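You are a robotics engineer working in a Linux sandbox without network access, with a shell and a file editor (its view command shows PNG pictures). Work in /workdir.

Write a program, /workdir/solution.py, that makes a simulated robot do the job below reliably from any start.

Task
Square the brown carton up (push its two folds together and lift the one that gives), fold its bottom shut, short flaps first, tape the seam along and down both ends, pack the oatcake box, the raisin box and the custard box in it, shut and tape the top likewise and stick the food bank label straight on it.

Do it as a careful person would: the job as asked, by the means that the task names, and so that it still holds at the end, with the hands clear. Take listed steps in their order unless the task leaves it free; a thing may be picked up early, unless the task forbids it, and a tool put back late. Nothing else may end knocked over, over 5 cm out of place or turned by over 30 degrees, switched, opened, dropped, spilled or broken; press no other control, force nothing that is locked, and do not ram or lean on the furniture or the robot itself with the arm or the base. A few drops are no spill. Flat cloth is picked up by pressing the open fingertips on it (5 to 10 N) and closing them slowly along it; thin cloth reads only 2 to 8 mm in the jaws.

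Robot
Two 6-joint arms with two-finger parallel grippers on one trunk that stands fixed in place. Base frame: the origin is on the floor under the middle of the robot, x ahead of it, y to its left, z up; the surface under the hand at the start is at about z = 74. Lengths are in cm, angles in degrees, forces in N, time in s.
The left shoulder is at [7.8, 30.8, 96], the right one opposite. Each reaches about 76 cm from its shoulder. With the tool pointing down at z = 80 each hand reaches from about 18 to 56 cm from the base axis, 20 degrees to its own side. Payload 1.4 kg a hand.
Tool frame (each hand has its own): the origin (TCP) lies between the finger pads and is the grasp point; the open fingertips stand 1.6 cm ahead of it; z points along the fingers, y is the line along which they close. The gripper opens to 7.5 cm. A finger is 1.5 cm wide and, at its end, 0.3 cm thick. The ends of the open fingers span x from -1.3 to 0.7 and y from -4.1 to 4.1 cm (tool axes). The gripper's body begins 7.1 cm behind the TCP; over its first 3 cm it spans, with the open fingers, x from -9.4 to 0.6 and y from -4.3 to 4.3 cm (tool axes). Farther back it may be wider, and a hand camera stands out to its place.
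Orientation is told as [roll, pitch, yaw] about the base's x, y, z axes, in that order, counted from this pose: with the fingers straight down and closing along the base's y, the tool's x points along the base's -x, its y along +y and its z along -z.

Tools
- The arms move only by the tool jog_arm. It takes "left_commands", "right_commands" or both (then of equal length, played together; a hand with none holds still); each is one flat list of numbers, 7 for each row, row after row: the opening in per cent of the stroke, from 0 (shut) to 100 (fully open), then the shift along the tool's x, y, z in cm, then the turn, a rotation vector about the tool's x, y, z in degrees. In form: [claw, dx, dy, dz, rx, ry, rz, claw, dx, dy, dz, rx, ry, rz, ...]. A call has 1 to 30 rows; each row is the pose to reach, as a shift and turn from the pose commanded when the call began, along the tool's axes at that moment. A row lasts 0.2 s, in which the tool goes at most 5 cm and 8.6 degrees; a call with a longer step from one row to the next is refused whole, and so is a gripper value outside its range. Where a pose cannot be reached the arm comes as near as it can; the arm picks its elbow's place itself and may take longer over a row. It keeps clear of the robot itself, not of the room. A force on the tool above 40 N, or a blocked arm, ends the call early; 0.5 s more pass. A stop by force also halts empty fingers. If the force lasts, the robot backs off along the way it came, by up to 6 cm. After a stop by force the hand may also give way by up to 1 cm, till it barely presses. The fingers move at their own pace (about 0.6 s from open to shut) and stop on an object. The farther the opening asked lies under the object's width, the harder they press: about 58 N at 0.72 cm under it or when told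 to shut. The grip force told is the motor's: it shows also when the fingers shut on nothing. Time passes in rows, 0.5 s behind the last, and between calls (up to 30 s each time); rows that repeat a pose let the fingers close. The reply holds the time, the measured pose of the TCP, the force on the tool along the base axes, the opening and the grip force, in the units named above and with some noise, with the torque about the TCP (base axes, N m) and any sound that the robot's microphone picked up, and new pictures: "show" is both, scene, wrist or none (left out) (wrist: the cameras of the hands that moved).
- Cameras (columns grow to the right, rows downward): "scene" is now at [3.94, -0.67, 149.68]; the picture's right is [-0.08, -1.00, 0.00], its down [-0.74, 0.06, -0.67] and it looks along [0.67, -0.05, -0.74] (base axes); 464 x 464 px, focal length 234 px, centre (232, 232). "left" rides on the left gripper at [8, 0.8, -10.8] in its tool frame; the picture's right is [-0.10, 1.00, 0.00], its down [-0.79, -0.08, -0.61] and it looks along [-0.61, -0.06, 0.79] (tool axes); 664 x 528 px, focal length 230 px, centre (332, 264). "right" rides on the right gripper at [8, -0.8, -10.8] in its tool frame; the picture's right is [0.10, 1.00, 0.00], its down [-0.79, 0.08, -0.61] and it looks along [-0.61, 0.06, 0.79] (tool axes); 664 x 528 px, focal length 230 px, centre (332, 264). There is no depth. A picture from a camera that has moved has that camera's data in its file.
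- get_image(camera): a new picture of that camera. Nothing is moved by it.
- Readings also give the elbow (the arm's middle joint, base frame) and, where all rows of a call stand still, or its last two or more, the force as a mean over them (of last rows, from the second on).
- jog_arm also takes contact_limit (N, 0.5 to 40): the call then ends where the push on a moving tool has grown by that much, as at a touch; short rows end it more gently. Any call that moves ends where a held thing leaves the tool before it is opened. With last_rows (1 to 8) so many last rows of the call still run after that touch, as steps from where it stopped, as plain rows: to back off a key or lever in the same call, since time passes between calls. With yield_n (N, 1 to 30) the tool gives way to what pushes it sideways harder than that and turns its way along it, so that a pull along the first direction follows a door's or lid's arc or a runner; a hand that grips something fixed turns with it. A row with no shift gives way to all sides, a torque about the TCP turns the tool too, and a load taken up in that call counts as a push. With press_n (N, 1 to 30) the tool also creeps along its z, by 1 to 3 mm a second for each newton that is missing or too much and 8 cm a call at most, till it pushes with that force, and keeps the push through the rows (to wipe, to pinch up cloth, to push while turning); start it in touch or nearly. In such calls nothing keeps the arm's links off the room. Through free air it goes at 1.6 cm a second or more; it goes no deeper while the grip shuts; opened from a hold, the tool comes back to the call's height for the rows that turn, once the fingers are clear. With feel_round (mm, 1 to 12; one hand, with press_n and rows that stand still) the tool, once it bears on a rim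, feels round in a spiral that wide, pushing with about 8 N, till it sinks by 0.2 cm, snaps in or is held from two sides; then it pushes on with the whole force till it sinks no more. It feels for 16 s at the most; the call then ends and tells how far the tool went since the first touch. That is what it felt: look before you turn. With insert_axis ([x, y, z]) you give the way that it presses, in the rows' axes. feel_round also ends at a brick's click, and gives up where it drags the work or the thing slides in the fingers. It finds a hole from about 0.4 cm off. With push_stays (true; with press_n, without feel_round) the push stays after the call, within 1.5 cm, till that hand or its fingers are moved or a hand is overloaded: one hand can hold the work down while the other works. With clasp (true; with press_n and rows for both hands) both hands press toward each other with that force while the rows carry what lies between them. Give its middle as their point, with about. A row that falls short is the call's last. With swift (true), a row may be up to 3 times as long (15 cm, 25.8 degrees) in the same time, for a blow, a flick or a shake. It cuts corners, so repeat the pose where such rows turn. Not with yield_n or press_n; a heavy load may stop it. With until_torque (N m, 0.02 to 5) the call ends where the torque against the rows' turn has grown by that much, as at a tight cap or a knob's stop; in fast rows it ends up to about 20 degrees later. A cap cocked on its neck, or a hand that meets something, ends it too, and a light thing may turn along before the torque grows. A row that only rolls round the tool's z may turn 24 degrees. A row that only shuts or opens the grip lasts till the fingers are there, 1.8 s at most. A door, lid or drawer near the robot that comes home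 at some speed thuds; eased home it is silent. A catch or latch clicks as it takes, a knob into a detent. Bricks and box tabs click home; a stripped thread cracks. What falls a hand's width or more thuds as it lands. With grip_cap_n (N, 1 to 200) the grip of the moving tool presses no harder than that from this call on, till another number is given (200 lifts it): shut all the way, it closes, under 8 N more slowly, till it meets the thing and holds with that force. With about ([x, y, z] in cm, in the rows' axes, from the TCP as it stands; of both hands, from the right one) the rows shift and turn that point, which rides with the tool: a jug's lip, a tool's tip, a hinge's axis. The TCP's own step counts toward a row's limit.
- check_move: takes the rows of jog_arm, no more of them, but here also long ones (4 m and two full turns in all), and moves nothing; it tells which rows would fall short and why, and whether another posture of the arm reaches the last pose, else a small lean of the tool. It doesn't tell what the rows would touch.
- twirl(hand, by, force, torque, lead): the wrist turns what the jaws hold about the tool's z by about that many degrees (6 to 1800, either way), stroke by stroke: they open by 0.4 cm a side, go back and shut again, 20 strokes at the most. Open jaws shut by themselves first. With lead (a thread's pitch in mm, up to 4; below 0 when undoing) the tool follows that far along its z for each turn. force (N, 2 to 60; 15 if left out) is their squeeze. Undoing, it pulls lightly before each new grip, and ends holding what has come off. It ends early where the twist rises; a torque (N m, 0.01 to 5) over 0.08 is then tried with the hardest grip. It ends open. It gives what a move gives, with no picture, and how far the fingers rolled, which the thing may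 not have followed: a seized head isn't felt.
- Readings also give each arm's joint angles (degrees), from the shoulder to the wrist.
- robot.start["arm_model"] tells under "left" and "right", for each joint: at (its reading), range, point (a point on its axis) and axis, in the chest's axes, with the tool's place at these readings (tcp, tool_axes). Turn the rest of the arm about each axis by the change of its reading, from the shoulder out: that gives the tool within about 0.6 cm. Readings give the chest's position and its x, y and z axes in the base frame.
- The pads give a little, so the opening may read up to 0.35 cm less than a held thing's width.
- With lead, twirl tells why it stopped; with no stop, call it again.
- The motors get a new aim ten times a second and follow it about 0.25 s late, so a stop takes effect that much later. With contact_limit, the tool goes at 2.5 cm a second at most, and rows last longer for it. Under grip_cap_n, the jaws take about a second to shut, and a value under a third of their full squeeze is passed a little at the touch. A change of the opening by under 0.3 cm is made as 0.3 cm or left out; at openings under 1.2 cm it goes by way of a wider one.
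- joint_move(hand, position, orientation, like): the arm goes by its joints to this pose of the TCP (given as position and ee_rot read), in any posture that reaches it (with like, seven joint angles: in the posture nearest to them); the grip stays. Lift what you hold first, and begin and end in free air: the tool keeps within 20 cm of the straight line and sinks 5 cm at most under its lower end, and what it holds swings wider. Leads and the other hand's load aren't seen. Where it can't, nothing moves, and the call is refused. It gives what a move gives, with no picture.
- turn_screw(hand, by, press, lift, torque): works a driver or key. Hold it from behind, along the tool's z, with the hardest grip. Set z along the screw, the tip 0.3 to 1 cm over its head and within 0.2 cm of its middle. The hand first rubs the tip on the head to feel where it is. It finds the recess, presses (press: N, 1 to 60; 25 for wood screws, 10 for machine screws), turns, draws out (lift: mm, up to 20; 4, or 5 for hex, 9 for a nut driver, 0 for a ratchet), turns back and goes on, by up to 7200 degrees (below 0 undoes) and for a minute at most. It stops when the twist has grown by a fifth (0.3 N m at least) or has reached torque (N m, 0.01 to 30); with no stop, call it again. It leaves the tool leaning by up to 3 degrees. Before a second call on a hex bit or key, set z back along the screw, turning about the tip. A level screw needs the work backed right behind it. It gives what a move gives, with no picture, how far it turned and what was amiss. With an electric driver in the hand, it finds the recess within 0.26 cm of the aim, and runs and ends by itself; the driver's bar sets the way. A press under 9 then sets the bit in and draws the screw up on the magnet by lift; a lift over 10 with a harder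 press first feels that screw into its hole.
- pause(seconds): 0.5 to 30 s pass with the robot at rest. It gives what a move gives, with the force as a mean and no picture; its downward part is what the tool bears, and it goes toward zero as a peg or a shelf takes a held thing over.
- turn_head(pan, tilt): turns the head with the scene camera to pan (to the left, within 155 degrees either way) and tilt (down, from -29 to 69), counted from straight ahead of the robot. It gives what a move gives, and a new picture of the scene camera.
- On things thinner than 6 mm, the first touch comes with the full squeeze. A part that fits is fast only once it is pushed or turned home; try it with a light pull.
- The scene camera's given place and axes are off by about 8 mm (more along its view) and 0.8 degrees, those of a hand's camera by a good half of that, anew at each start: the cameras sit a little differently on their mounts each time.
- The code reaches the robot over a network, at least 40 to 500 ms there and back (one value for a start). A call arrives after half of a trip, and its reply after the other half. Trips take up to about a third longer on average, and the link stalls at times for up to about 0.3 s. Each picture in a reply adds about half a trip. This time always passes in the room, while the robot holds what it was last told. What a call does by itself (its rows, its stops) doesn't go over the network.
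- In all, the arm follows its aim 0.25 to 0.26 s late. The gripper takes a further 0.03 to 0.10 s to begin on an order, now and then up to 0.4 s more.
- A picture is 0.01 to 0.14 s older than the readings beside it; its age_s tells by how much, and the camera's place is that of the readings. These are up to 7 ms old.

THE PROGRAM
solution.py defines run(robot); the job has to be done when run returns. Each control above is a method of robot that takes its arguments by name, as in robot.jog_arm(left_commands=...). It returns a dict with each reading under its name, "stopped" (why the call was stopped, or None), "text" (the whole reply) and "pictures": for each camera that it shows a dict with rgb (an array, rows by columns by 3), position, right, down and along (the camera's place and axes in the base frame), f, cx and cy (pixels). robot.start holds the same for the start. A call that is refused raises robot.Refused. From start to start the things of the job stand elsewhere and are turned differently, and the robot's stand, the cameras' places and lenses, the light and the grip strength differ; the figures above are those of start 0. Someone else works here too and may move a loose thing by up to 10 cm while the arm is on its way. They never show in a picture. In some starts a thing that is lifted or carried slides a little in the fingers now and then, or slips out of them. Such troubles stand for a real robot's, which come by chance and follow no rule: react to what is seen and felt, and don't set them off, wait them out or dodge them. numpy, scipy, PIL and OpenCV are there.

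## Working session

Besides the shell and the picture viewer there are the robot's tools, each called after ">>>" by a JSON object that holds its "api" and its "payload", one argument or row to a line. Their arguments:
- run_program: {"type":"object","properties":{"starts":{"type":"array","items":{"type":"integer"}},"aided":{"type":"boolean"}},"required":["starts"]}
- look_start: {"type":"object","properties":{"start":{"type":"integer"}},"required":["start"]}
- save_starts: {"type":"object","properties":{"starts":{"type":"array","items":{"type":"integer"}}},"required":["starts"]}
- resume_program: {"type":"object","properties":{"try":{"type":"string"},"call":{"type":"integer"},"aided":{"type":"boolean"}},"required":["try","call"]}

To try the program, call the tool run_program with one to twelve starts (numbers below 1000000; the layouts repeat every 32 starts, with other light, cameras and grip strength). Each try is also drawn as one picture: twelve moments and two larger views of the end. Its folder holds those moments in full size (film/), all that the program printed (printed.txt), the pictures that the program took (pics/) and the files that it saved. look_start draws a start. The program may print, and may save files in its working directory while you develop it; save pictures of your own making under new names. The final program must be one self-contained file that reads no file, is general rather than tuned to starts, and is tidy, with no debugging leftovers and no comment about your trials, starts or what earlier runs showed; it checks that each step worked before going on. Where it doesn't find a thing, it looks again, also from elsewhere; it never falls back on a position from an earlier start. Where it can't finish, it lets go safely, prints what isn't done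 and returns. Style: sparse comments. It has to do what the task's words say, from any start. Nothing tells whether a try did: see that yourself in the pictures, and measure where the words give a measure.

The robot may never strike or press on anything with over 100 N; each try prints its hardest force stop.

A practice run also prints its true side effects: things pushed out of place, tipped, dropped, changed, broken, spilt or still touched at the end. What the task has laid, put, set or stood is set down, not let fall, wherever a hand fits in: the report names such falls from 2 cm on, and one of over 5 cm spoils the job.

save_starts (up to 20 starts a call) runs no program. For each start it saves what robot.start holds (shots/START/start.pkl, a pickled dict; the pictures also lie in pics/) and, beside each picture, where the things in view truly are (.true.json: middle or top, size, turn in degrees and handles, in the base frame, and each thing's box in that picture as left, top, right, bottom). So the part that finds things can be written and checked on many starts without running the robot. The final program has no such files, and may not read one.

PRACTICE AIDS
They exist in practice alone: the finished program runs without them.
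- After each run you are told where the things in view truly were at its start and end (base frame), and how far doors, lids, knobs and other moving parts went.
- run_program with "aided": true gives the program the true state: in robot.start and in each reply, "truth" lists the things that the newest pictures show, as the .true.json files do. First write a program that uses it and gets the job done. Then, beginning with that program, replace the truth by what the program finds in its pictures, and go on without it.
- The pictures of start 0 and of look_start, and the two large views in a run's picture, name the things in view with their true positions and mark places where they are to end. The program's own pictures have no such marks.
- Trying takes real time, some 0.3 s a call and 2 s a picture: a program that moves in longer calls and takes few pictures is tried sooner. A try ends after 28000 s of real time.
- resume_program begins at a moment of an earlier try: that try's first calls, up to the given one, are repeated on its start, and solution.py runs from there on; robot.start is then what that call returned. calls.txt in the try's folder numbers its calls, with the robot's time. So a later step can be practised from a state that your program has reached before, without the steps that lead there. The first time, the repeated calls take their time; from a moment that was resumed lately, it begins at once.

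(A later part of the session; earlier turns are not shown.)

View /workdir/tmp/m.png

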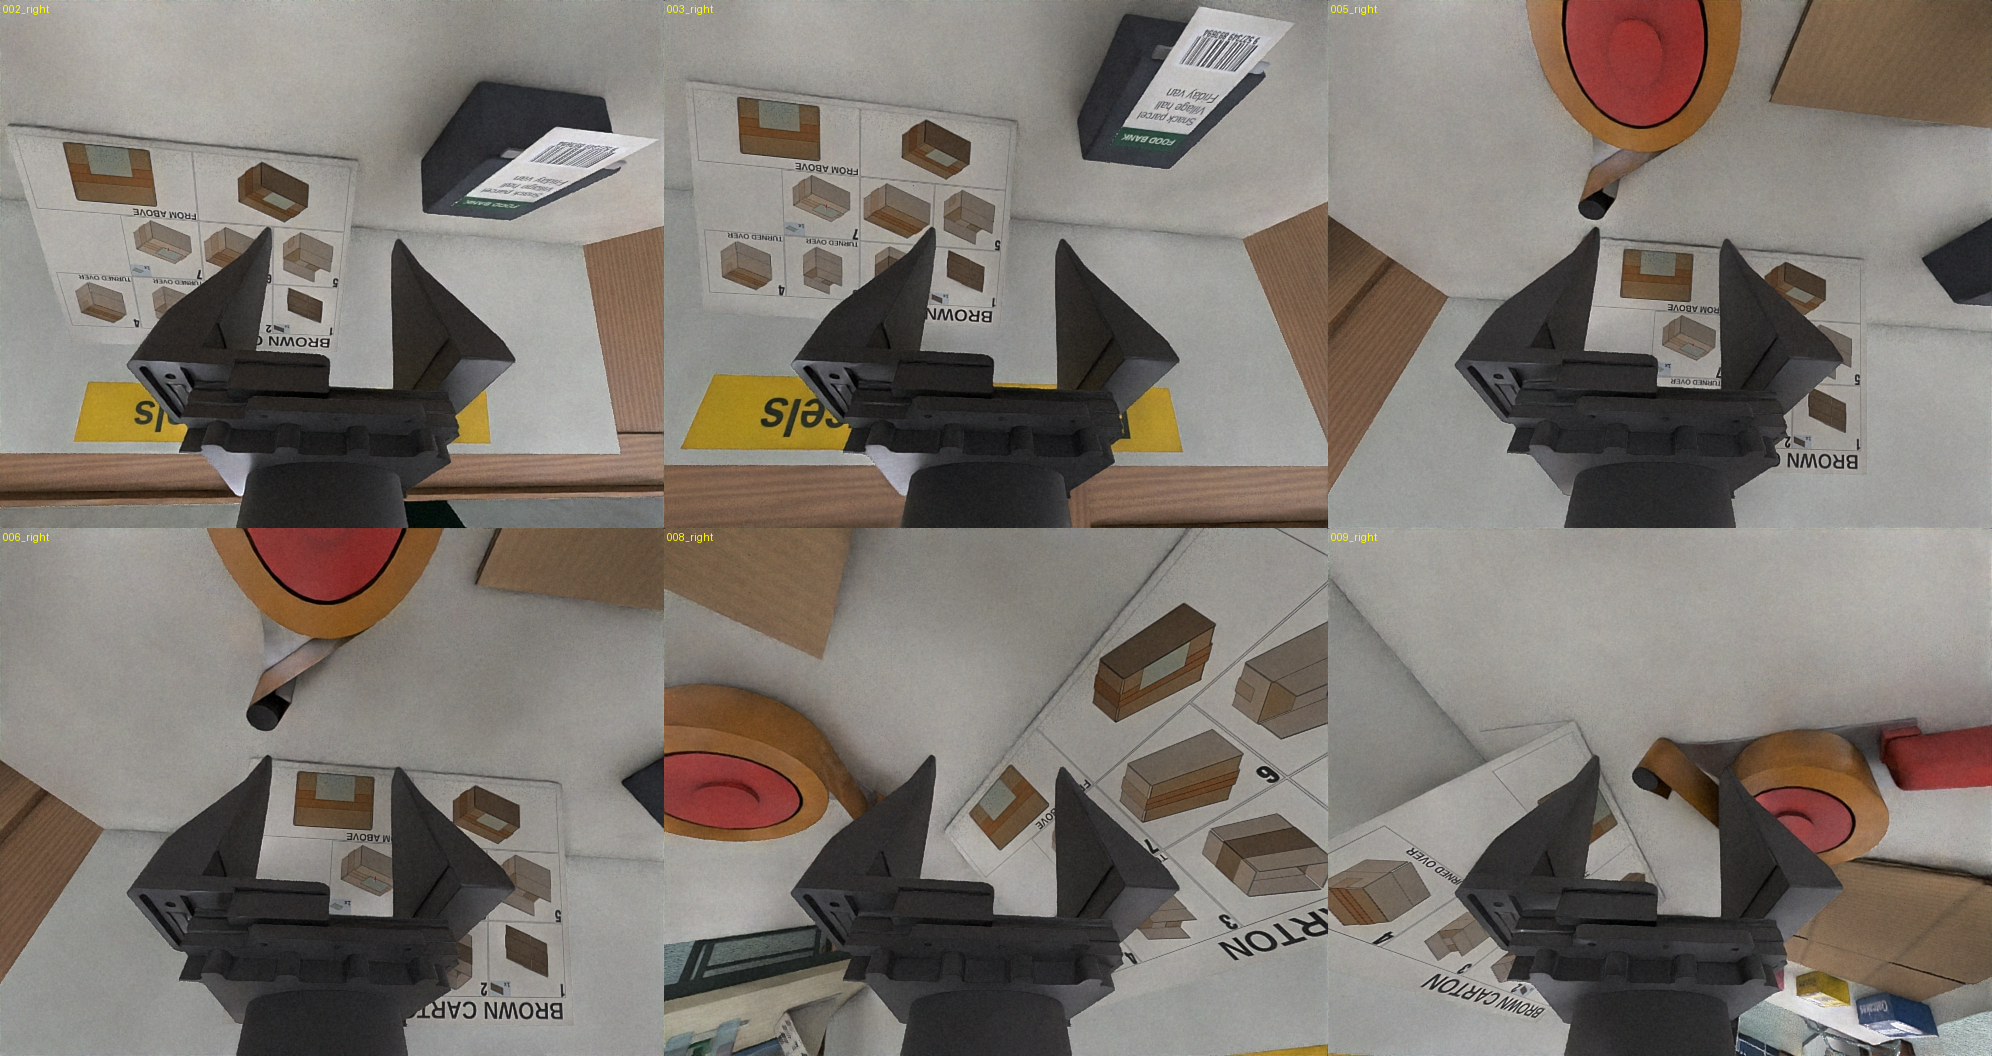

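```bash
cd /workdir; cat > src/kin.py <<'E'
import numpy as np
from scipy.spatial.transform import Rotation as Rot

R0 = np.diag([-1.0, 1.0, -1.0])
X, Y, Z = np.eye(3)
def A(*v): return np.array(v, float)
def rpy(r, p, y): return Rot.from_euler('xyz', [r, p, y], degrees=True).as_matrix() @ R0
def to_rpy(R): return Rot.from_matrix(R @ R0).as_euler('xyz', degrees=True)
def rotv(v): return Rot.from_rotvec(v, degrees=True).as_matrix()
def logr(R): return Rot.from_matrix(R).as_rotvec(degrees=True)
def unit(v): return np.asarray(v, float) / np.linalg.norm(v)
def frame(z, x):
    z = unit(z); x = unit(np.asarray(x, float) - z * np.dot(x, z))
    return np.column_stack([x, np.cross(z, x), z])

SIDE = {'left': 1, 'right': -1}
UPPER, FORE, BEND, WRIST, HAND, CRANK = 26.4, 25.22, 13.76, 7.4, 16.55, 4.45
LIMITS = np.array([[-148, 173], [-88, 118], [2, 175], [-88, 88], [2, 178], [-118, 118]], float)

def ik(h, p, R):
    s = SIDE[h]
    w = p - CRANK * R[:, 0] - HAND * R[:, 2] - A(6, 30 * s, 96)
    az = np.arctan2(w[1], w[0])
    e, n = A(np.cos(az), np.sin(az), 0), A(-np.sin(az), np.cos(az), 0)
    z = R[:, 2]
    side = np.arcsin(np.clip(z @ n, -1, 1))
    pitch = np.arctan2(z @ e, z[2])
    if pitch < -0.5: pitch += 2 * np.pi
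    r = np.hypot(w[0], w[1]) - 2.0 - WRIST * np.sin(pitch)
    v = w[2] - WRIST * np.cos(pitch)
    c = (r * r + v * v - UPPER ** 2 - FORE ** 2) / (2 * UPPER * FORE)
    el = np.arccos(np.clip(c, -1, 1))
    sh = np.arctan2(r, v) - np.arctan2(FORE * np.sin(el), UPPER + FORE * np.cos(el))
    x0 = np.cos(pitch) * e - np.sin(pitch) * Z
    roll = np.arctan2(R[:, 0] @ np.cross(z, x0), R[:, 0] @ x0)
    q = np.degrees([-s * az, sh, el, pitch - sh - el, s * side, -s * roll]) + [0, 0, BEND, -BEND, 90, 0]
    m = min((q - LIMITS[:, 0]).min(), (LIMITS[:, 1] - q).min(), (1 - c) * 200)
    return q, m

def fk(h, q):
    s = SIDE[h]
    az, sh = np.radians(-s * q[0]), np.radians(q[1])
    fo, pitch = np.radians(q[1] + q[2] - BEND), np.radians(q[1] + q[2] + q[3])
    side, roll = np.radians(s * (q[4] - 90)), np.radians(-s * q[5])
    e, n = A(np.cos(az), np.sin(az), 0), A(-np.sin(az), np.cos(az), 0)
    d = lambda a: np.sin(a) * e + np.cos(a) * Z
    p1 = A(6, 30 * s, 96) + 2 * e
    p2 = p1 + UPPER * d(sh); p3 = p2 + FORE * d(fo); p4 = p3 + WRIST * d(pitch)
    z = np.cos(side) * d(pitch) + np.sin(side) * n
    x0 = np.cos(pitch) * e - np.sin(pitch) * Z
    x = np.cos(roll) * x0 + np.sin(roll) * np.cross(z, x0)
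    return p4 + CRANK * x + HAND * z, np.column_stack([x, np.cross(z, x), z]), [p1, p2, p3, p4]
E
cat > tmp/t1.py <<'E'
import sys,re,ast; sys.path.insert(0,'src')
from kin import *
np.set_printoptions(precision=2,suppress=True)
d={}
seen=set()
for l in open('runs/003_start2/printed.txt'):
    m=re.match(r'(left|right)_(position|ee_rot|joint angles): (.*)',l)
    if m:
        d[m[2]]=ast.literal_eval(m[3])
        if m[2]=='joint angles':
            h=m[1]; q=np.array(d['joint angles'])[[0,1,3,4,5,6]]
            if tuple(np.round(q)) in seen: continue
            seen.add(tuple(np.round(q)))
            p,R,_=fk(h,q)
            print(h,q,'dp',p-d['position'],'dR',logr(R@rpy(*d['ee_rot']).T),'dq',ik(h,np.array(d['position']),rpy(*d['ee_rot']))[0]-q)
E
python3 tmp/t1.py
```

```text
left [-12.7   4.3  97.6  78.2  90.2 -12.6] dp [-0.06  0.01  0.11] dR [-0.03 -0.06  0.  ] dq [ 0.06  0.17  0.07 -0.18  0.04  0.06]
right [-11.1   4.3  87.9  87.   90.3 -10.8] dp [-0.05  0.    0.07] dR [-0.04 -0.03  0.  ] dq [-0.01  0.11  0.04 -0.11 -0.04 -0.  ]
left [-12.7   4.3  97.5  78.2  90.2 -12.5] dp [-0.06  0.01  0.1 ] dR [-0.   -0.06  0.  ] dq [ 0.05  0.17  0.06 -0.17  0.02  0.05]
right [16.3 28.  92.4 21.3 99.8 12.5] dp [-0.08  0.    0.02] dR [-0.02  0.05  0.08] dq [-0.02  0.14 -0.14 -0.05  0.03  0.04]
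right [14.6 57.5 18.6 78.6 96.5 12.9] dp [-0.08  0.01  0.04] dR [ 0.02 -0.07  0.01] dq [-0.03  2.45 -4.84  2.46 -0.01 -0.02]
right [-11.2  49.8  62.6  47.2  85.1  49.5] dp [-0.06  0.08  0.04] dR [0.04 0.08 0.1 ] dq [-0.07  0.11 -0.08 -0.11  0.04  0.02]
right [-26.3  48.3  70.4  42.9  80.6 -94.3] dp [-0.07 -0.01  0.01] dR [0.04 0.07 0.01] dq [ 0.05  0.08 -0.09 -0.08  0.03  0.06]
left [24.1 51.9 39.4 86.3 89.6 23.9] dp [-0.04  0.02  0.12] dR [-0.04 -0.03  0.01] dq [ 0.02  0.18 -0.04 -0.09  0.02  0.  ]
left [ 11.3   8.4 110.7  50.5  73.1 -56.9] dp [-0.04  0.05  0.04] dR [0.04 0.01 0.  ] dq [ 0.07  0.1  -0.03 -0.11 -0.02  0.07]
left [ 9.7 45.9 45.2 87.1 89.3  9.7] dp [-0.06  0.01  0.08] dR [ 0.01 -0.06  0.  ] dq [-0.01  0.25 -0.23  0.04 -0.02 -0.01]
```

```bash
cd /workdir; cat > tmp/t2.py <<'E'
import sys; sys.path.insert(0,'src')
from kin import *
for z in (76,85,92,100):
  for pitch in (20,0,-20,-45,-70,-90):
    s=f'z{z} p{pitch:4d}: '
    for y in (-50,-30,-15,0,15):
        xs=[x for x in range(10,95) if ik('right',A(x,y,z),rpy(0,pitch,np.degrees(np.arctan2(y+30,x-6))))[1]>1]
        s+=f' y{y}: '+(f'{xs[0]}-{xs[-1]}' if xs else 'none')
    print(s)
E
python3 tmp/t2.py
python3 - <<'E'
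import cv2,numpy as np
im=cv2.imread('/workdir/runs/003_start2/pics/003_right.png')
src=np.float32([[338,322],[38,308],[22,82],[354,120]])
dst=np.float32([[0,0],[1000,0],[1000,950],[0,950]])
cv2.imwrite('/workdir/tmp/m.png',cv2.warpPerspective(im,cv2.getPerspectiveTransform(src,dst),(1000,950),flags=cv2.INTER_CUBIC))
E
```

```text
z76 p  20:  y-50: 10-41 y-30: 10-46 y-15: 10-43 y0: 10-33 y15: none
z76 p   0:  y-50: 10-50 y-30: 12-54 y-15: 10-52 y0: 10-44 y15: 10-25
z76 p -20:  y-50: 10-59 y-30: 20-63 y-15: 10-61 y0: 10-54 y15: 10-41
z76 p -45:  y-50: 21-70 y-30: 31-73 y-15: 26-71 y0: 10-66 y15: 10-56
z76 p -70:  y-50: 43-77 y-30: 48-79 y-15: 45-78 y0: 35-73 y15: 10-64
z76 p -90:  y-50: 61-78 y-30: 65-81 y-15: 63-79 y0: 56-74 y15: 43-66
z85 p  20:  y-50: 10-36 y-30: 10-42 y-15: 10-39 y0: 10-27 y15: none
z85 p   0:  y-50: 10-48 y-30: 10-53 y-15: 10-50 y0: 10-42 y15: 10-20
z85 p -20:  y-50: 10-58 y-30: 10-61 y-15: 10-59 y0: 10-53 y15: 10-39
z85 p -45:  y-50: 10-69 y-30: 20-72 y-15: 10-70 y0: 10-65 y15: 10-55
z85 p -70:  y-50: 31-77 y-30: 38-80 y-15: 35-78 y0: 17-74 y15: 10-65
z85 p -90:  y-50: 55-80 y-30: 59-83 y-15: 57-81 y0: 50-77 y15: 34-68
z92 p  20:  y-50: 10-28 y-30: 10-36 y-15: 10-32 y0: 10-11 y15: none
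z92 p   0:  y-50: 10-45 y-30: 10-49 y-15: 10-47 y0: 10-38 y15: none
z92 p -20:  y-50: 10-55 y-30: 10-59 y-15: 10-57 y0: 10-50 y15: 10-34
z92 p -45:  y-50: 10-67 y-30: 16-70 y-15: 10-69 y0: 10-63 y15: 10-52
z92 p -70:  y-50: 23-77 y-30: 33-79 y-15: 28-78 y0: 10-73 y15: 10-64
z92 p -90:  y-50: 44-80 y-30: 49-83 y-15: 47-82 y0: 37-77 y15: 10-69
z100 p  20:  y-50: none y-30: none y-15: none y0: none y15: none
z100 p   0:  y-50: 10-34 y-30: 16-40 y-15: 10-37 y0: 10-23 y15: none
z100 p -20:  y-50: 10-51 y-30: 13-55 y-15: 10-52 y0: 10-45 y15: 10-26
z100 p -45:  y-50: 10-64 y-30: 15-67 y-15: 10-65 y0: 10-59 y15: 10-47
z100 p -70:  y-50: 10-75 y-30: 23-77 y-15: 14-76 y0: 10-71 y15: 10-62
z100 p -90:  y-50: 27-80 y-30: 35-82 y-15: 31-81 y0: 10-76 y15: 10-68
```

View /workdir/tmp/m.png

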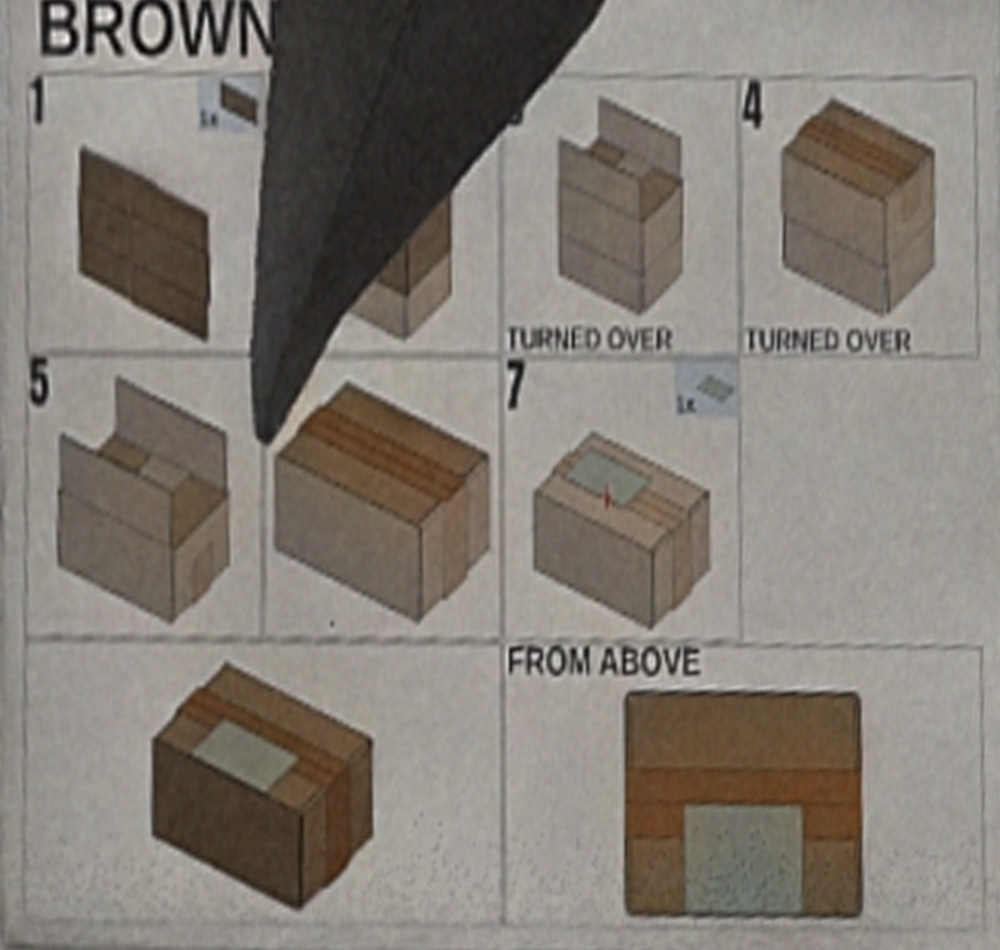

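```bash
cd /workdir; cat > src/bot.py <<'E'

HANDS = ('left', 'right')

class Bot:
    def __init__(s, robot):
        s.r = robot; s.last = robot.start
        s.cmd = {h: s.pose(h) for h in HANDS}
        s.grip = {h: 100 if s.last[h + '_grip_width'] > 7 else 0 for h in HANDS}
    def pose(s, h):
        return A(*s.last[h + '_position']), rpy(*s.last[h + '_ee_rot'])
    def force(s, h): return A(*s.last[h + '_force'])
    def line(s, a, b, step, turn):
        w = logr(a[1].T @ b[1])
        return max(1, int(np.ceil(max(np.linalg.norm(b[0] - a[0]) / step, np.linalg.norm(w) / turn)))), w
    def go(s, step=4.0, turn=7.0, hold=0, **kw):
        goals = {h: kw.pop(h) for h in HANDS if h in kw}
        return s.way({h: [g] for h, g in goals.items()}, step, turn, hold, **kw)
    def way(s, goals, step=4.0, turn=7.0, hold=0, **kw):
        paths = {h: [] for h in goals}
        cur = {h: (*s.cmd[h], s.grip[h]) for h in goals}
        for k in range(len(next(iter(goals.values())))):
            n = max(s.line(cur[h], goals[h][k], step, turn)[0] for h in goals)
            for h in goals:
                g = goals[h][k]; p, R, c = cur[h]; w = logr(R.T @ g[1])
                if len(g) > 2: c = g[2]
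                paths[h] += [(p + (g[0] - p) * i / n, R @ rotv(w * i / n), c) for i in range(1, n + 1)]
                cur[h] = (g[0], g[1], c)
        for h in goals: paths[h] += [paths[h][-1]] * hold
        return s.play(paths, **kw)
    def swing(s, step=4.5, turn=8.0, **kw):
        goals = {h: kw.pop(h) for h in HANDS if h in kw}
        q0 = {h: ik(h, *s.cmd[h])[0] for h in goals}
        q1 = {h: ik(h, *goals[h][:2])[0] for h in goals}
        n = 1
        while True:
            paths = {}
            for h, g in goals.items():
                c = g[2] if len(g) > 2 else s.grip[h]
                paths[h] = [(*fk(h, q0[h] + (q1[h] - q0[h]) * i / n)[:2], c) for i in range(1, n)] + [(g[0], g[1], c)]
            if all(s.line(a, b, step, turn)[0] == 1 for h in goals for a, b in zip([s.cmd[h]] + paths[h], paths[h])): break
            n += 1
        return s.play(paths, **kw)
    def play(s, paths, **kw):
        n = len(next(iter(paths.values())))
        for h, path in paths.items():
            worst = min(path, key=lambda g: ik(h, g[0], g[1])[1])
            q, m = ik(h, worst[0], worst[1])
            if m < 0: print('UNREACHABLE', h, worst[0].round(1), to_rpy(worst[1]).round(), q.round(), round(m, 1))
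        for i in range(0, n, 30):
            args = {}
            for h, path in paths.items():
                p, R = s.cmd[h]; rows = []
                for q, Q, c in path[i:i + 30]:
                    rows += [float(c)] + list(map(float, R.T @ (q - p))) + list(map(float, logr(R.T @ Q)))
                args[h + '_commands'] = rows
            k = dict(kw)
            if i + 30 < n: k.pop('show', None)
            s.last = s.r.jog_arm(**args, **k)
            short = 'out of reach' in s.last['text']
            for h, path in paths.items():
                q, Q, c = path[i:i + 30][-1]; s.cmd[h] = (q, Q); s.grip[h] = c
            if s.last['stopped'] or short:
                print('STOP', s.last['stopped'], [l for l in s.last['text'].split('\n') if 'reach' in l])
                for h in paths: s.cmd[h] = s.pose(h)
                break
        return s.last
E
cat > src/dbg.py <<'E'
np.set_printoptions(precision=1, suppress=True, linewidth=200)
def st(b, tag='', hs=HANDS):
    r = b.last
    s = f"[{tag}] t={r['t']}"
    for h in hs:
        p, R = b.pose(h)
        s += f" | {h[0]} {p} d{p - b.cmd[h][0]} dR{logr(R @ b.cmd[h][1].T)} F{b.force(h)} w{r[h + '_grip_width']}"
    print(s)
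    known = ('t:', 'left_', 'right_', 'chest', 'head', 'left joints', 'right joints')
    for l in r['text'].split('\n'):
        if not l.startswith(known): print('    !', l[:300])
def tr(b, r=None, names=('brown carton', 'red tape gun', 'food bank label')):
    r = r or b.last
    T = {t['name']: t for t in r.get('truth', [])}
    s = '    '
    for n, t in T.items():
        if 'now' in t: s += ''.join(w[0] for w in n.split()[2:]) + f"={t['now']:.0f} "
    for n in names:
        if n in T: t = T[n]; s += f"| {n[:5]} {t['centre']} y{t['yaw']} t{t['tilt']} "
    print(s)
    return T
E
cat > src/exp2.py <<'E'
def run(robot):
    b = Bot(robot)
    T = tr(b)
    c = A(*T['brown carton']['centre'])
    yl, yr, x = c[1] + 11, c[1] - 26, c[0]
    RL, RR = rpy(-35, 0, 0), rpy(35, 0, 0)
    b.swing(left=(A(x, yl + 2.5, 84), RL, 0), right=(A(x, yr - 2.0, 84), RR, 0), show='both'); st(b, 'above')
    b.go(left=(A(x, yl + 2.5, 77), RL), right=(A(x, yr - 2.0, 77), RR), step=2, hold=2); st(b, '77')
    for z in (76, 75.5, 75, 74.5):
        b.go(left=(A(x, yl + 2.5, z), RL), right=(A(x, yr - 2.0, z), RR), step=0.5, hold=2); st(b, z)
    b.go(left=(A(x, yl + 0.8, 74.8), RL), right=(A(x, yr - 0.8, 74.8), RR), step=0.5, hold=2, show='both'); st(b, 'touch'); tr(b)
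    b.go(left=(A(x, yl + 0.3, 74.8), RL), right=(A(x, yr + 1.0, 75), RR), step=0.4, hold=2, show='both'); st(b, 'push'); tr(b)
    b.go(left=(A(x, yl + 0.3, 74.8), RL), right=(A(x, yr + 2.5, 77), RR), step=0.4, hold=2, show='both'); st(b, 'push'); tr(b)
    b.go(left=(A(x, yl + 0.3, 74.8), RL), right=(A(x, yr + 6, 80), RR), step=0.6, hold=2, show='both'); st(b, 'push'); tr(b)
    b.go(left=(A(x, yl + 0.3, 74.8), RL), right=(A(x, yr + 15, 84), RR), step=1, hold=2, show='both'); st(b, 'push'); tr(b)
    b.go(left=(A(x, yl + 0.3, 74.8), RL), right=(A(x, yr + 8, 84), RR), step=1, hold=2, show='both'); st(b, 'back'); tr(b)
E
cat > mk.sh <<'E'
cd /workdir; cat src/kin.py src/bot.py src/dbg.py $(for f in "$@"; do echo src/$f.py; done) > solution.py; python3 -m py_compile solution.py; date
E
sh mk.sh exp2
```

```text
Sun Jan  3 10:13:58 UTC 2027
```

>>> {"api": "run_program", "payload": {
  "starts": [13],
  "aided": true
}}

```text
start 13: the program ran to its end; ended at 31 s after 12 calls; force stops 0; side effects: wj carton is still touched; picture: runs/004_start13/film.png
truly, at the start (base frame, cm): brown carton middle [42.0, -17.5, 74.2], turned -90.0 degrees; oatcake box middle [28.8, 11.6, 76.0], turned -104.0 degrees; brown carton inside top [37.5, -17.5, 81.8], turned -90.0 degrees; raisin box middle [41.0, 5.0, 75.8], turned -94.0 degrees; custard box middle [51.6, 9.0, 76.1], turned 53.0 degrees; food bank label middle [64.0, -5.0, 81.5], turned -90.0 degrees; brown carton front bottom flap middle [33.1, -17.5, 74.2], turned to 0.0 degrees (shut 90.0, open 0.0); brown carton left bottom flap middle [33.5, -14.0, 74.8], turned to 0.0 degrees (shut 90.0, open 0.0); brown carton back bottom flap middle [33.1, -32.5, 75.1], turned to 0.0 degrees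 (shut 90.0, open 0.0); brown carton left wall middle [42.0, -14.0, 74.8], turned to 2.0 degrees (shut 90.0, open 0.0); brown carton back wall middle [42.0, -32.5, 75.1], turned to 178.0 degrees (shut 90.0, open 0.0); brown carton left top flap middle [50.5, -14.0, 74.8], turned to 0.0 degrees (shut 90.0, open 0.0); brown carton front top flap middle [50.9, -17.5, 74.2], turned to 0.0 degrees (shut 90.0, open 0.0); brown carton back top flap middle [50.9, -32.5, 75.1], turned to 0.0 degrees (shut 90.0, open 0.0); label feeder middle [66.6, -5.0, 77.7], turned -90.0 degrees; red tape gun middle [48.4, -54.6, 76.9], turned 10.0 degrees
truly, at the end (base frame, cm): brown carton middle [42.0, -16.9, 74.5], turned -90.0 degrees; oatcake box middle [28.8, 11.6, 76.0], turned -104.0 degrees; brown carton inside top [37.5, -17.1, 82.2], turned -90.0 degrees; raisin box middle [41.0, 5.0, 75.8], turned -94.0 degrees; custard box middle [51.6, 9.0, 76.1], turned 53.0 degrees; food bank label middle [64.0, -5.0, 81.5], turned -90.0 degrees; brown carton left wall middle [42.0, -13.4, 75.3], turned to 2.0 degrees (shut 90.0, open 0.0); brown carton back wall middle [42.0, -31.9, 75.0], turned to 178.0 degrees (shut 90.0, open 0.0); brown carton left top flap middle [50.5, -13.4, 75.3], turned to 0.0 degrees (shut 90.0, open 0.0); brown carton left bottom flap middle [33.5, -13.4, 75.3], turned to 0.0 degrees (shut 90.0, open 0.0); brown carton back top flap middle [50.9, -31.8, 75.0], turned to 0.0 degrees (shut 90.0, open 0.0); brown carton back bottom flap middle [33.1, -31.9, 75.0], turned to 0.0 degrees (shut 90.0, open 0.0); brown carton front top flap middle [50.9, -16.8, 74.5], turned to -0.0 degrees (shut 90.0, open 0.0); brown carton front bottom flap middle [33.1, -16.9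, 74.5], turned to -0.0 degrees (shut 90.0, open 0.0); red tape gun middle [48.4, -54.2, 76.9], turned 8.0 degrees; label feeder middle [66.6, -5.0, 77.7], turned -90.0 degrees
truly, parts that move: brown carton front bottom flap turns from 90 (shut) to 0 (open) degrees: 0 at the start, 0 to 0 on the way, -0 at the end; brown carton left bottom flap turns from 90 (shut) to 0 (open) degrees: 0 at the start, 0 to 0 on the way, 0 at the end; brown carton back bottom flap turns from 90 (shut) to 0 (open) degrees: 0 at the start, 0 to 0 on the way, 0 at the end; brown carton left wall turns from 90 (shut) to 0 (open) degrees: 2 at the start, 2 to 2 on the way, 2 at the end; brown carton back wall turns from 90 (shut) to 0 (open) degrees: 178 at the start, 178 to 178 on the way, 178 at the end; brown carton left top flap turns from 90 (shut) to 0 (open) degrees: 0 at the start, 0 to 0 on the way, 0 at the end; brown carton front top flap turns from 90 (shut) to 0 (open) degrees: 0 at the start, 0 to 0 on the way, -0 at the end; brown carton back top flap turns from 90 (shut) to 0 (open) degrees: 0 at the start, 0 to 0 on the way, 0 at the end
0.2] F[-0.9  0.   1.8] w0.0 | r [ 42.  -45.8  77.2] d[-0.  -0.3  1.7] dR[-0.7  0.1 -0.1] F[-3.5  2.5  5.8] w0.0
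[75] t=9.7 | l [42.2 -4.2 75.8] d[ 0.2 -0.2  0.8] dR[ 0.4 -1.1 -0.2] F[-0.7 -0.4  1.7] w0.0 | r [ 42.  -45.7  77.1] d[ 0.  -0.2  2.1] dR[-0.4 -0.1 -0.2] F[-2.7  1.   5.3] w0.0
[74.5] t=11.2 | l [42.1 -4.2 75.4] d[ 0.1 -0.2  0.9] dR[ 0.4 -1.  -0.2] F[-2.1  2.   2.8] w0.0 | r [ 42.  -45.4  77. ] d[0.  0.1 2.5] dR[ 0.6 -0.1 -0.4] F[-5.9  3.9  7.2] w0.0
[touch] t=13.3 | l [42.  -5.2 75.5] d[-0.   0.5  0.7] dR[ 0.3 -0.1  0.1] F[-4.   3.2  2.9] w0.0 | r [ 42.1 -44.7  76.7] d[ 0.1 -0.4  1.9] dR[ 0.8 -0.5 -0.6] F[ 3.1 -4.9  7.1] w0.0
    lw=2 rw=2 ltf=0 lbf=0 bw=178 rbf=-0 btf=0 bbf=0 fbf=0 | brown [42.0, -17.5, 74.2] y-90.0 t0 | red t [48.4, -54.1, 77.2] y10.0 t9 | food  [64.0, -5.0, 81.5] y-90.0 t0 
[push] t=16.1 | l [41.9 -5.6 75.4] d[-0.1  0.6  0.6] dR[0.4 0.3 0.2] F[-3.8  4.9  3.2] w0.0 | r [ 42.  -43.2  76.2] d[ 0.  -0.7  1.2] dR[ 0.4 -0.6 -0.9] F[ 3.3 -6.1  5.7] w0.0
    lw=2 rw=2 ltf=0 bw=178 lbf=0 rbf=0 btf=0 fbf=0 bbf=0 | brown [42.0, -16.8, 74.6] y-90.0 t2 | red t [48.4, -53.9, 77.2] y9.0 t9 | food  [64.0, -5.0, 81.5] y-90.0 t0 
[push] t=19.4 | l [41.9 -5.6 75.5] d[-0.1  0.6  0.7] dR[0.4 0.3 0.2] F[-4.6  6.   4.2] w0.0 | r [ 41.6 -40.9  76.4] d[-0.4  0.1 -0.6] dR[0.5 1.3 0.2] F[ 4.5 -4.1 -1.5] w0.0
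    rw=2 lw=2 bw=178 rbf=0 ltf=0 lbf=0 bbf=0 btf=0 fbf=-0 | brown [42.0, -16.8, 74.6] y-90.0 t2 | red t [48.4, -54.2, 76.9] y8.0 t0 | food  [64.0, -5.0, 81.5] y-90.0 t0 
[push] t=22.8 | l [41.9 -5.6 75.5] d[-0.1  0.6  0.7] dR[0.4 0.3 0.2] F[-5.4  5.   4.3] w0.0 | r [ 41.6 -37.8  79.5] d[-0.4 -0.3 -0.5] dR[-0.1  1.4  0.2] F[ 3.  -3.  -1.7] w0.0
    rw=2 bw=178 lw=2 rbf=0 rtf=0 bbf=0 ltf=0 lbf=0 btf=0 fbf=-0 | brown [42.0, -16.8, 74.6] y-90.0 t2 | food  [64.0, -5.0, 81.5] y-90.0 t0 
[push] t=26.8 | l [41.9 -5.6 75.5] d[-0.1  0.6  0.7] dR[0.4 0.3 0.2] F[-4.7  5.6  4. ] w0.0 | r [ 41.7 -28.7  83.5] d[-0.3 -0.2 -0.5] dR[-0.4  1.4  0.1] F[ 3.2 -0.5 -0.7] w0.0
    lw=2 bw=178 ltf=0 lbf=0 bbf=0 btf=0 ftf=-0 fbf=-0 | brown [42.0, -16.8, 74.6] y-90.0 t2 | red t [48.4, -54.2, 76.9] y8.0 t0 | food  [64.0, -5.0, 81.5] y-90.0 t0 
[back] t=30.0 | l [41.9 -5.6 75.5] d[-0.1  0.6  0.7] dR[0.4 0.3 0.2] F[-6.   5.5  4.5] w0.0 | r [ 42.2 -35.2  84.2] d[0.2 0.3 0.2] dR[ 0.2 -0.7 -0.3] F[-3.1  3.2 -0.2] w0.0
    lw=2 bw=178 ltf=0 lbf=0 btf=0 bbf=0 ftf=-0 fbf=-0 | brown [42.0, -16.9, 74.5] y-90.0 t2 | red t [48.4, -54.2, 76.9] y8.0 t0 | food  [64.0, -5.0, 81.5] y-90.0 t0
```

```bash
cd /workdir; cat > v.py <<'E'
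import sys,glob,os; sys.path.insert(0,'/workdir/tmp')
from PIL import Image, ImageDraw
# usage: v.py run cols pic[:x0,y0,x1,y1[:scale]] ...   (run = number or 'L')
runs=sorted(glob.glob('/workdir/runs/*'))
ims=[]
def rd(a): return runs[-1] if a=='L' else [r for r in runs if os.path.basename(r).startswith(a)][0]
d=rd(sys.argv[1]); cols=int(sys.argv[2])
for a in sys.argv[3:]:
    p=a.split(':')
    for f in sorted(glob.glob(f'{d}/pics/{p[0]}*.png') or glob.glob(f'{d}/{p[0]}*.png')):
        im=Image.open(f).convert('RGB')
        if len(p)>1 and p[1]: im=im.crop(tuple(map(int,p[1].split(','))))
        if len(p)>2: k=float(p[2]); im=im.resize((int(im.width*k),int(im.height*k)),Image.LANCZOS)
        ImageDraw.Draw(im).text((3,3),os.path.basename(f)[:-4],fill=(255,255,0)); ims.append(im)
w=max(i.width for i in ims);h=max(i.height for i in ims)
M=Image.new('RGB',(w*min(cols,len(ims)),h*((len(ims)+cols-1)//cols)))
for k,im in enumerate(ims): M.paste(im,((k%cols)*w,(k//cols)*h))
M.save('/workdir/tmp/m.png'); print(M.size)
E
ls runs/004_start13/pics | grep png | tr '\n' ' '; python3 v.py L 3 001_scene:130,130,440,380:2.1 001_left 001_right 009_scene:130,130,440,380:2.1 009_left 009_right
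```

```text
000_left.png 000_right.png 000_scene.png 001_left.png 001_right.png 001_scene.png 008_left.png 008_right.png 008_scene.png 009_left.png 009_right.png 009_scene.png 010_left.png 010_right.png 010_scene.png 011_left.png 011_right.png 011_scene.png 012_left.png 012_right.png 012_scene.png 013_left.png 013_right.png 013_scene.png (1992, 1056)
```

View /workdir/tmp/m.png

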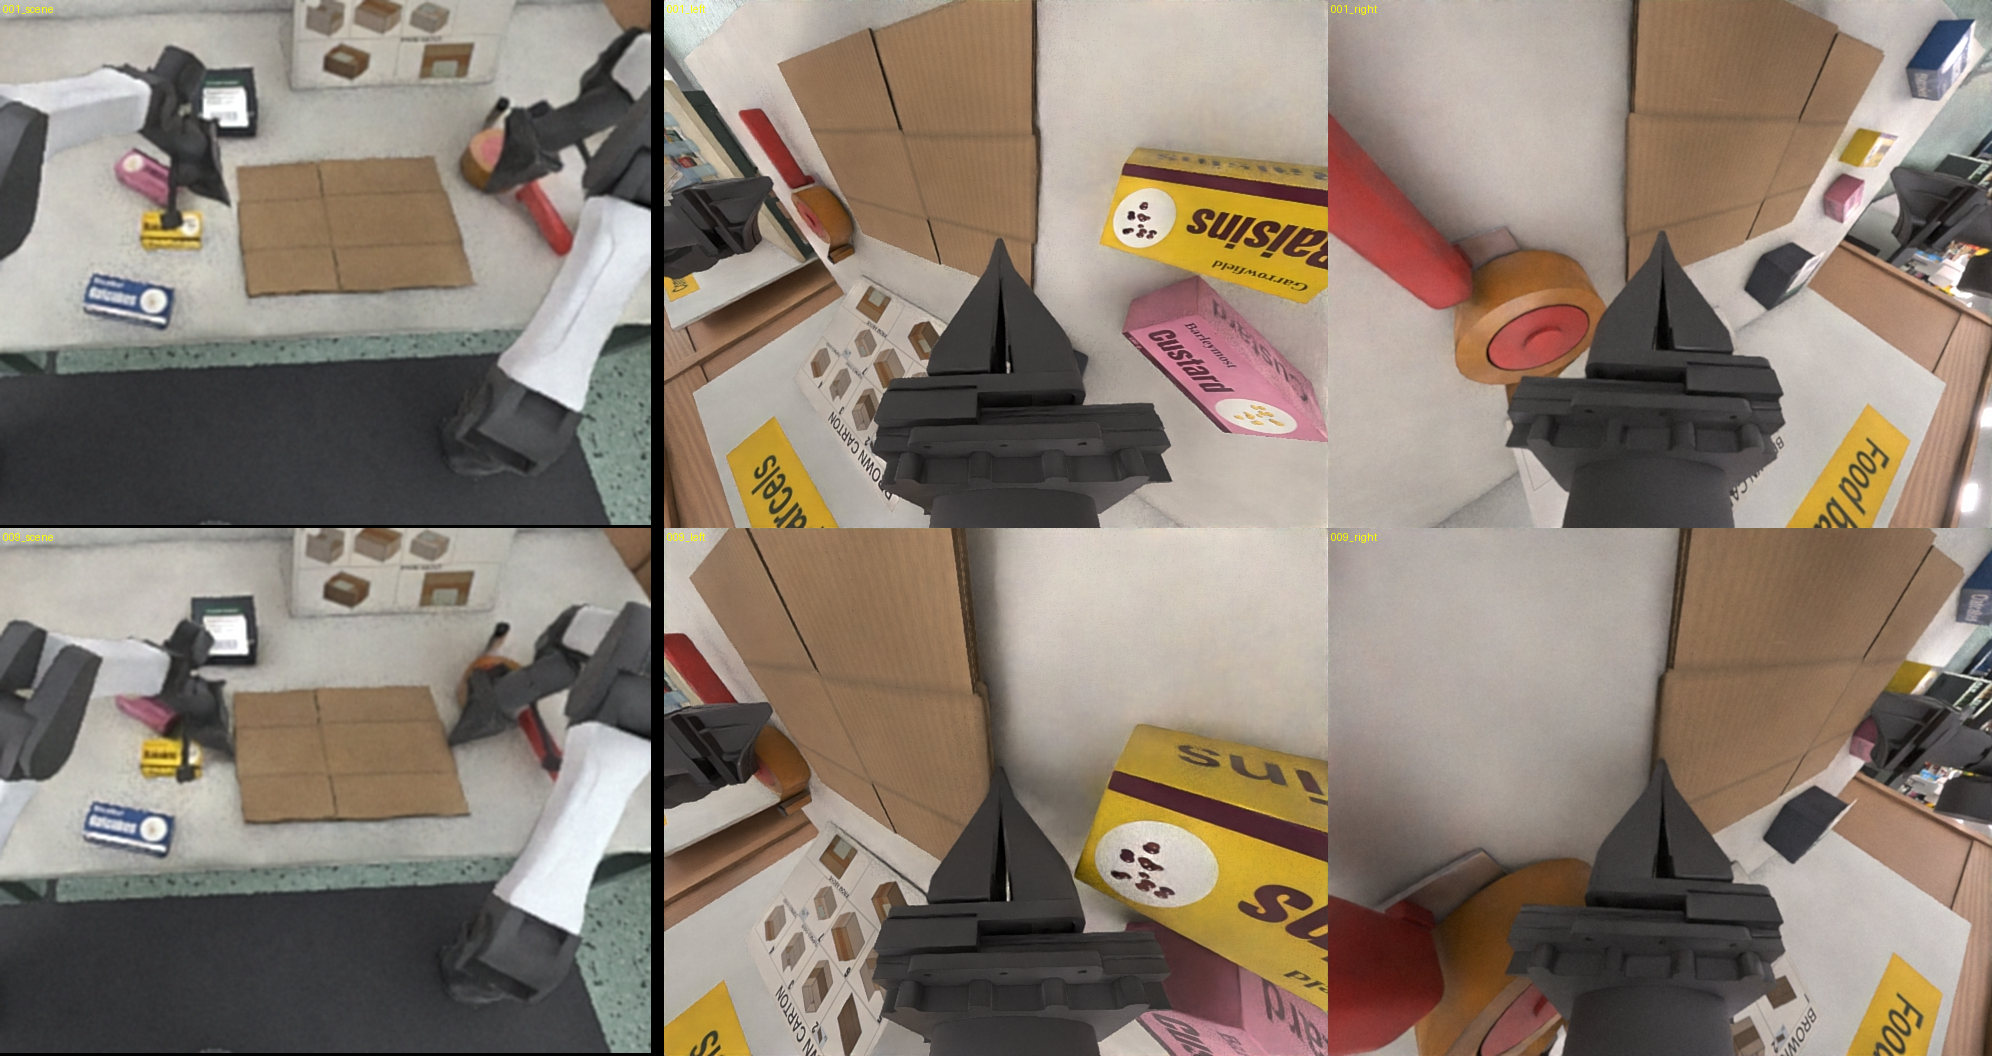

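```bash
cd /workdir; cat > src/exp2.py <<'E'
TIP = 1.6
def tip(p, R, c=None):
    return (A(*p) - TIP * R[:, 2], R) if c is None else (A(*p) - TIP * R[:, 2], R, c)
def run(robot):
    b = Bot(robot)
    T = tr(b)
    c = A(*T['brown carton']['centre'])
    yl, yr, x = c[1] + 11, c[1] - 26, c[0]
    RL, RR = rotv([-15, 0, 0]) @ rpy(0, -25, 0), rotv([20, 0, 0]) @ rpy(0, -25, 0)
    b.swing(left=tip((x, yl + 2, 84), RL, 0), right=tip((x, yr - 1.5, 84), RR, 0)); st(b, 'above')
    b.go(left=tip((x, yl + 2, 73.7), RL), right=tip((x, yr - 1.5, 73.7), RR), step=1.5, hold=2); st(b, 'down')
    L = tip((x, yl, 73.7), RL)
    b.go(left=L, right=tip((x, yr, 73.7), RR), step=0.5, hold=1); st(b, 'touch')
    for dy, z in ((2, 73.8), (4, 74), (5, 76), (6.5, 80), (10, 84), (15, 86)):
        b.go(left=tip((x, yl - 1, 73.7), RL), right=tip((x, yr + dy, z), RR), step=0.6, hold=1, show='scene'); st(b, (dy, z)); tr(b, names=['brown carton'])
    b.go(right=tip((x, yr + 6, 86), RR), step=1, hold=2, show='scene'); st(b, 'back'); tr(b)
E
sh mk.sh exp2
```

```text
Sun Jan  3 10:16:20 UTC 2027
```

>>> {"api": "run_program", "payload": {
  "starts": [13],
  "aided": true
}}

```text
start 13: the program ran to its end; ended at 26 s after 10 calls; force stops 0; side effects: wj carton right is still touched; wj carton left is still touched; picture: runs/005_start13/film.png
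truly, at the start (base frame, cm): brown carton middle [42.0, -17.5, 74.2], turned -90.0 degrees; oatcake box middle [28.8, 11.6, 76.0], turned -104.0 degrees; brown carton inside top [37.5, -17.5, 81.8], turned -90.0 degrees; raisin box middle [41.0, 5.0, 75.8], turned -94.0 degrees; custard box middle [51.6, 9.0, 76.1], turned 53.0 degrees; food bank label middle [64.0, -5.0, 81.5], turned -90.0 degrees; brown carton front bottom flap middle [33.1, -17.5, 74.2], turned to 0.0 degrees (shut 90.0, open 0.0); brown carton left bottom flap middle [33.5, -14.0, 74.8], turned to 0.0 degrees (shut 90.0, open 0.0); brown carton back bottom flap middle [33.1, -32.5, 75.1], turned to 0.0 degrees (shut 90.0, open 0.0); brown carton left wall middle [42.0, -14.0, 74.8], turned to 2.0 degrees (shut 90.0, open 0.0); brown carton back wall middle [42.0, -32.5, 75.1], turned to 178.0 degrees (shut 90.0, open 0.0); brown carton left top flap middle [50.5, -14.0, 74.8], turned to 0.0 degrees (shut 90.0, open 0.0); brown carton front top flap middle [50.9, -17.5, 74.2], turned to 0.0 degrees (shut 90.0, open 0.0); brown carton back top flap middle [50.9, -32.5, 75.1], turned to 0.0 degrees (shut 90.0, open 0.0); label feeder middle [66.6, -5.0, 77.7], turned -90.0 degrees; red tape gun middle [48.4, -54.6, 76.9], turned 10.0 degrees
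truly, at the end (base frame, cm): brown carton middle [42.4, -16.6, 77.9], turned -88.0 degrees; oatcake box middle [28.8, 11.6, 76.0], turned -104.0 degrees; brown carton inside top [37.9, -14.1, 85.1], turned -88.0 degrees; raisin box middle [41.0, 5.0, 75.8], turned -94.0 degrees; custard box middle [51.6, 9.0, 76.1], turned 53.0 degrees; food bank label middle [64.0, -5.0, 81.5], turned -90.0 degrees; brown carton left wall middle [42.3, -13.1, 77.3], turned to 2.0 degrees (shut 90.0, open 0.0); brown carton right wall middle [42.9, -33.9, 84.5], turned to 2.0 degrees (shut 90.0, open 0.0); brown carton left bottom flap middle [33.8, -13.3, 77.3], turned to 0.0 degrees (shut 90.0, open 0.0); brown carton right bottom flap middle [34.4, -34.1, 84.5], turned to -0.0 degrees (shut 90.0, open 0.0); brown carton left top flap middle [50.8, -12.8, 77.3], turned to 0.0 degrees (shut 90.0, open 0.0); brown carton back wall middle [42.8, -30.3, 83.9], turned to 178.0 degrees (shut 90.0, open 0.0); brown carton front bottom flap middle [33.5, -16.9, 77.9], turned to 0.0 degrees (shut 90.0, open 0.0); brown carton front top flap middle [51.3, -16.3, 77.9], turned to -0.0 degrees (shut 90.0, open 0.0); brown carton back bottom flap middle [33.9, -30.6, 83.9], turned to 0.0 degrees (shut 90.0, open 0.0); brown carton back top flap middle [51.7, -30.1, 83.9], turned to 0.0 degrees (shut 90.0, open 0.0)
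truly, parts that move: brown carton front bottom flap turns from 90 (shut) to 0 (open) degrees: 0 at the start, 0 to 0 on the way, 0 at the end; brown carton left bottom flap turns from 90 (shut) to 0 (open) degrees: 0 at the start, 0 to 0 on the way, 0 at the end; brown carton back bottom flap turns from 90 (shut) to 0 (open) degrees: 0 at the start, 0 to 0 on the way, 0 at the end; brown carton left wall turns from 90 (shut) to 0 (open) degrees: 2 at the start, 2 to 2 on the way, 2 at the end; brown carton back wall turns from 90 (shut) to 0 (open) degrees: 178 at the start, 178 to 178 on the way, 178 at the end; brown carton left top flap turns from 90 (shut) to 0 (open) degrees: 0 at the start, 0 to 0 on the way, 0 at the end; brown carton front top flap turns from 90 (shut) to 0 (open) degrees: 0 at the start, 0 to 0 on the way, -0 at the end; brown carton back top flap turns from 90 (shut) to 0 (open) degrees: 0 at the start, 0 to 0 on the way, 0 at the end
t0 
[above] t=2.1 | l [41.4 -4.2 86.2] d[ 0.1 -0.   0.8] dR[-0.7 -0.1 -0.3] F[-0.5  1.5  2.3] w0.0 | r [ 41.2 -45.6  85.8] d[-0.1 -0.1  0.5] dR[-0.7 -0.3 -0.1] F[ 0.5 -0.6  2.6] w0.0
[down] t=4.8 | l [41.5 -4.3 76. ] d[ 0.2 -0.2  0.9] dR[-0.7  0.  -0.3] F[-0.3  0.1  1.6] w0.0 | r [ 41.4 -45.9  75.6] d[ 0.1 -0.4  0.5] dR[-0.7 -0.2 -0.1] F[0.5 0.2 0.7] w0.0
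[touch] t=6.7 | l [41.6 -5.9 75.8] d[0.2 0.2 0.7] dR[-0.3 -0.2 -0. ] F[-3.   3.5  2. ] w0.0 | r [ 41.3 -45.2  75.4] d[-0.  -1.3  0.3] dR[-1.5 -0.3 -1. ] F[-0.2 -4.5  1.8] w0.0
[(2, 73.8)] t=8.6 | l [41.6 -6.5 75.8] d[0.3 0.7 0.7] dR[0.6 0.1 0.1] F[-3.1  5.   3.5] w0.0 | r [ 41.6 -43.8  75.3] d[ 0.3 -1.8  0.2] dR[-2.8 -0.7 -1.1] F[ 0.4 -5.3  2.7] w0.0
    lw=2 lbf=0 bw=178 ltf=0 bbf=0 fbf=0 ftf=0 btf=0 | brown [42.0, -17.5, 74.2] y-90.0 t0 
[(4, 74)] t=10.7 | l [41.6 -6.5 75.8] d[0.3 0.7 0.7] dR[0.6 0.1 0.1] F[-4.   5.4  6.2] w0.0 | r [ 42.1 -43.6  75.4] d[ 0.8 -3.6  0. ] dR[-6.5 -1.9 -1.9] F[ 2.  -7.6 -0.6] w0.0
    lw=2 lbf=0 bw=178 ltf=0 bbf=0 fbf=0 ftf=0 btf=0 | brown [42.2, -17.5, 74.2] y-89.0 t0 
[(5, 76)] t=12.7 | l [41.6 -6.5 75.8] d[0.3 0.7 0.7] dR[0.6 0.1 0.1] F[-4.9  6.1  4.8] w0.0 | r [ 42.9 -43.3  77.3] d[ 1.5 -4.3 -0. ] dR[-8.6 -3.5 -2.3] F[ 2.3 -8.3 -2.1] w0.0
    lw=2 lbf=0 bw=178 ltf=0 bbf=0 fbf=0 ftf=0 btf=0 | brown [42.4, -17.4, 74.8] y-88.0 t3 
[(6.5, 80)] t=15.6 | l [41.6 -6.5 75.8] d[0.3 0.7 0.7] dR[0.6 0.1 0.1] F[-3.8  6.7  4.9] w0.0 | r [ 43.3 -42.7  81.5] d[ 2.  -5.2  0.2] dR[-10.3  -4.9  -3. ] F[-0.1 -9.9 -0.4] w0.0
    lw=2 lbf=0 bw=178 ltf=0 bbf=0 fbf=0 ftf=0 btf=0 | brown [42.5, -17.3, 76.0] y-87.0 t10 
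[(10, 84)] t=18.7 | l [41.6 -6.5 75.8] d[0.3 0.7 0.7] dR[0.6 0.1 0.2] F[-4.1  6.5  5.4] w0.0 | r [ 44.9 -41.1  86.7] d[ 3.6 -7.1  1.4] dR[-14.3  -8.8  -5.1] F[  1.  -13.2   1.9] w0.0
    lw=2 lbf=0 ltf=0 bw=178 fbf=0 bbf=0 ftf=0 btf=0 | brown [43.1, -17.0, 77.6] y-84.0 t18 
[(15, 86)] t=21.8 | l [41.7 -6.2 75.8] d[0.4 0.9 0.7] dR[1.4 0.1 0.7] F[-4.6  7.2  8.1] w0.0 | r [ 47.4 -38.2  91.4] d[ 6.  -9.2  4. ] dR[-18.2 -15.3  -9.1] F[  3.6 -17.8   7.1] w0.0
    lw=2 lbf=0 ltf=0 bw=178 fbf=0 bbf=0 ftf=-0 btf=0 | brown [43.9, -16.0, 79.0] y-80.0 t26 
[back] t=25.2 | l [41.7 -6.2 75.8] d[0.4 0.9 0.7] dR[1.4 0.1 0.7] F[-2.9  5.9  6.3] w0.0 | r [ 42.7 -40.9  88. ] d[ 1.4 -2.9  0.6] dR[-7.1 -4.  -2. ] F[-2.  -2.7  0.7] w0.0
    lw=2 lbf=0 ltf=0 bw=178 fbf=0 ftf=-0 bbf=0 btf=0 | brown [42.4, -16.6, 77.9] y-88.0 t20 | red t [48.4, -54.6, 76.9] y10.0 t0 | food  [64.0, -5.0, 81.5] y-90.0 t0
```

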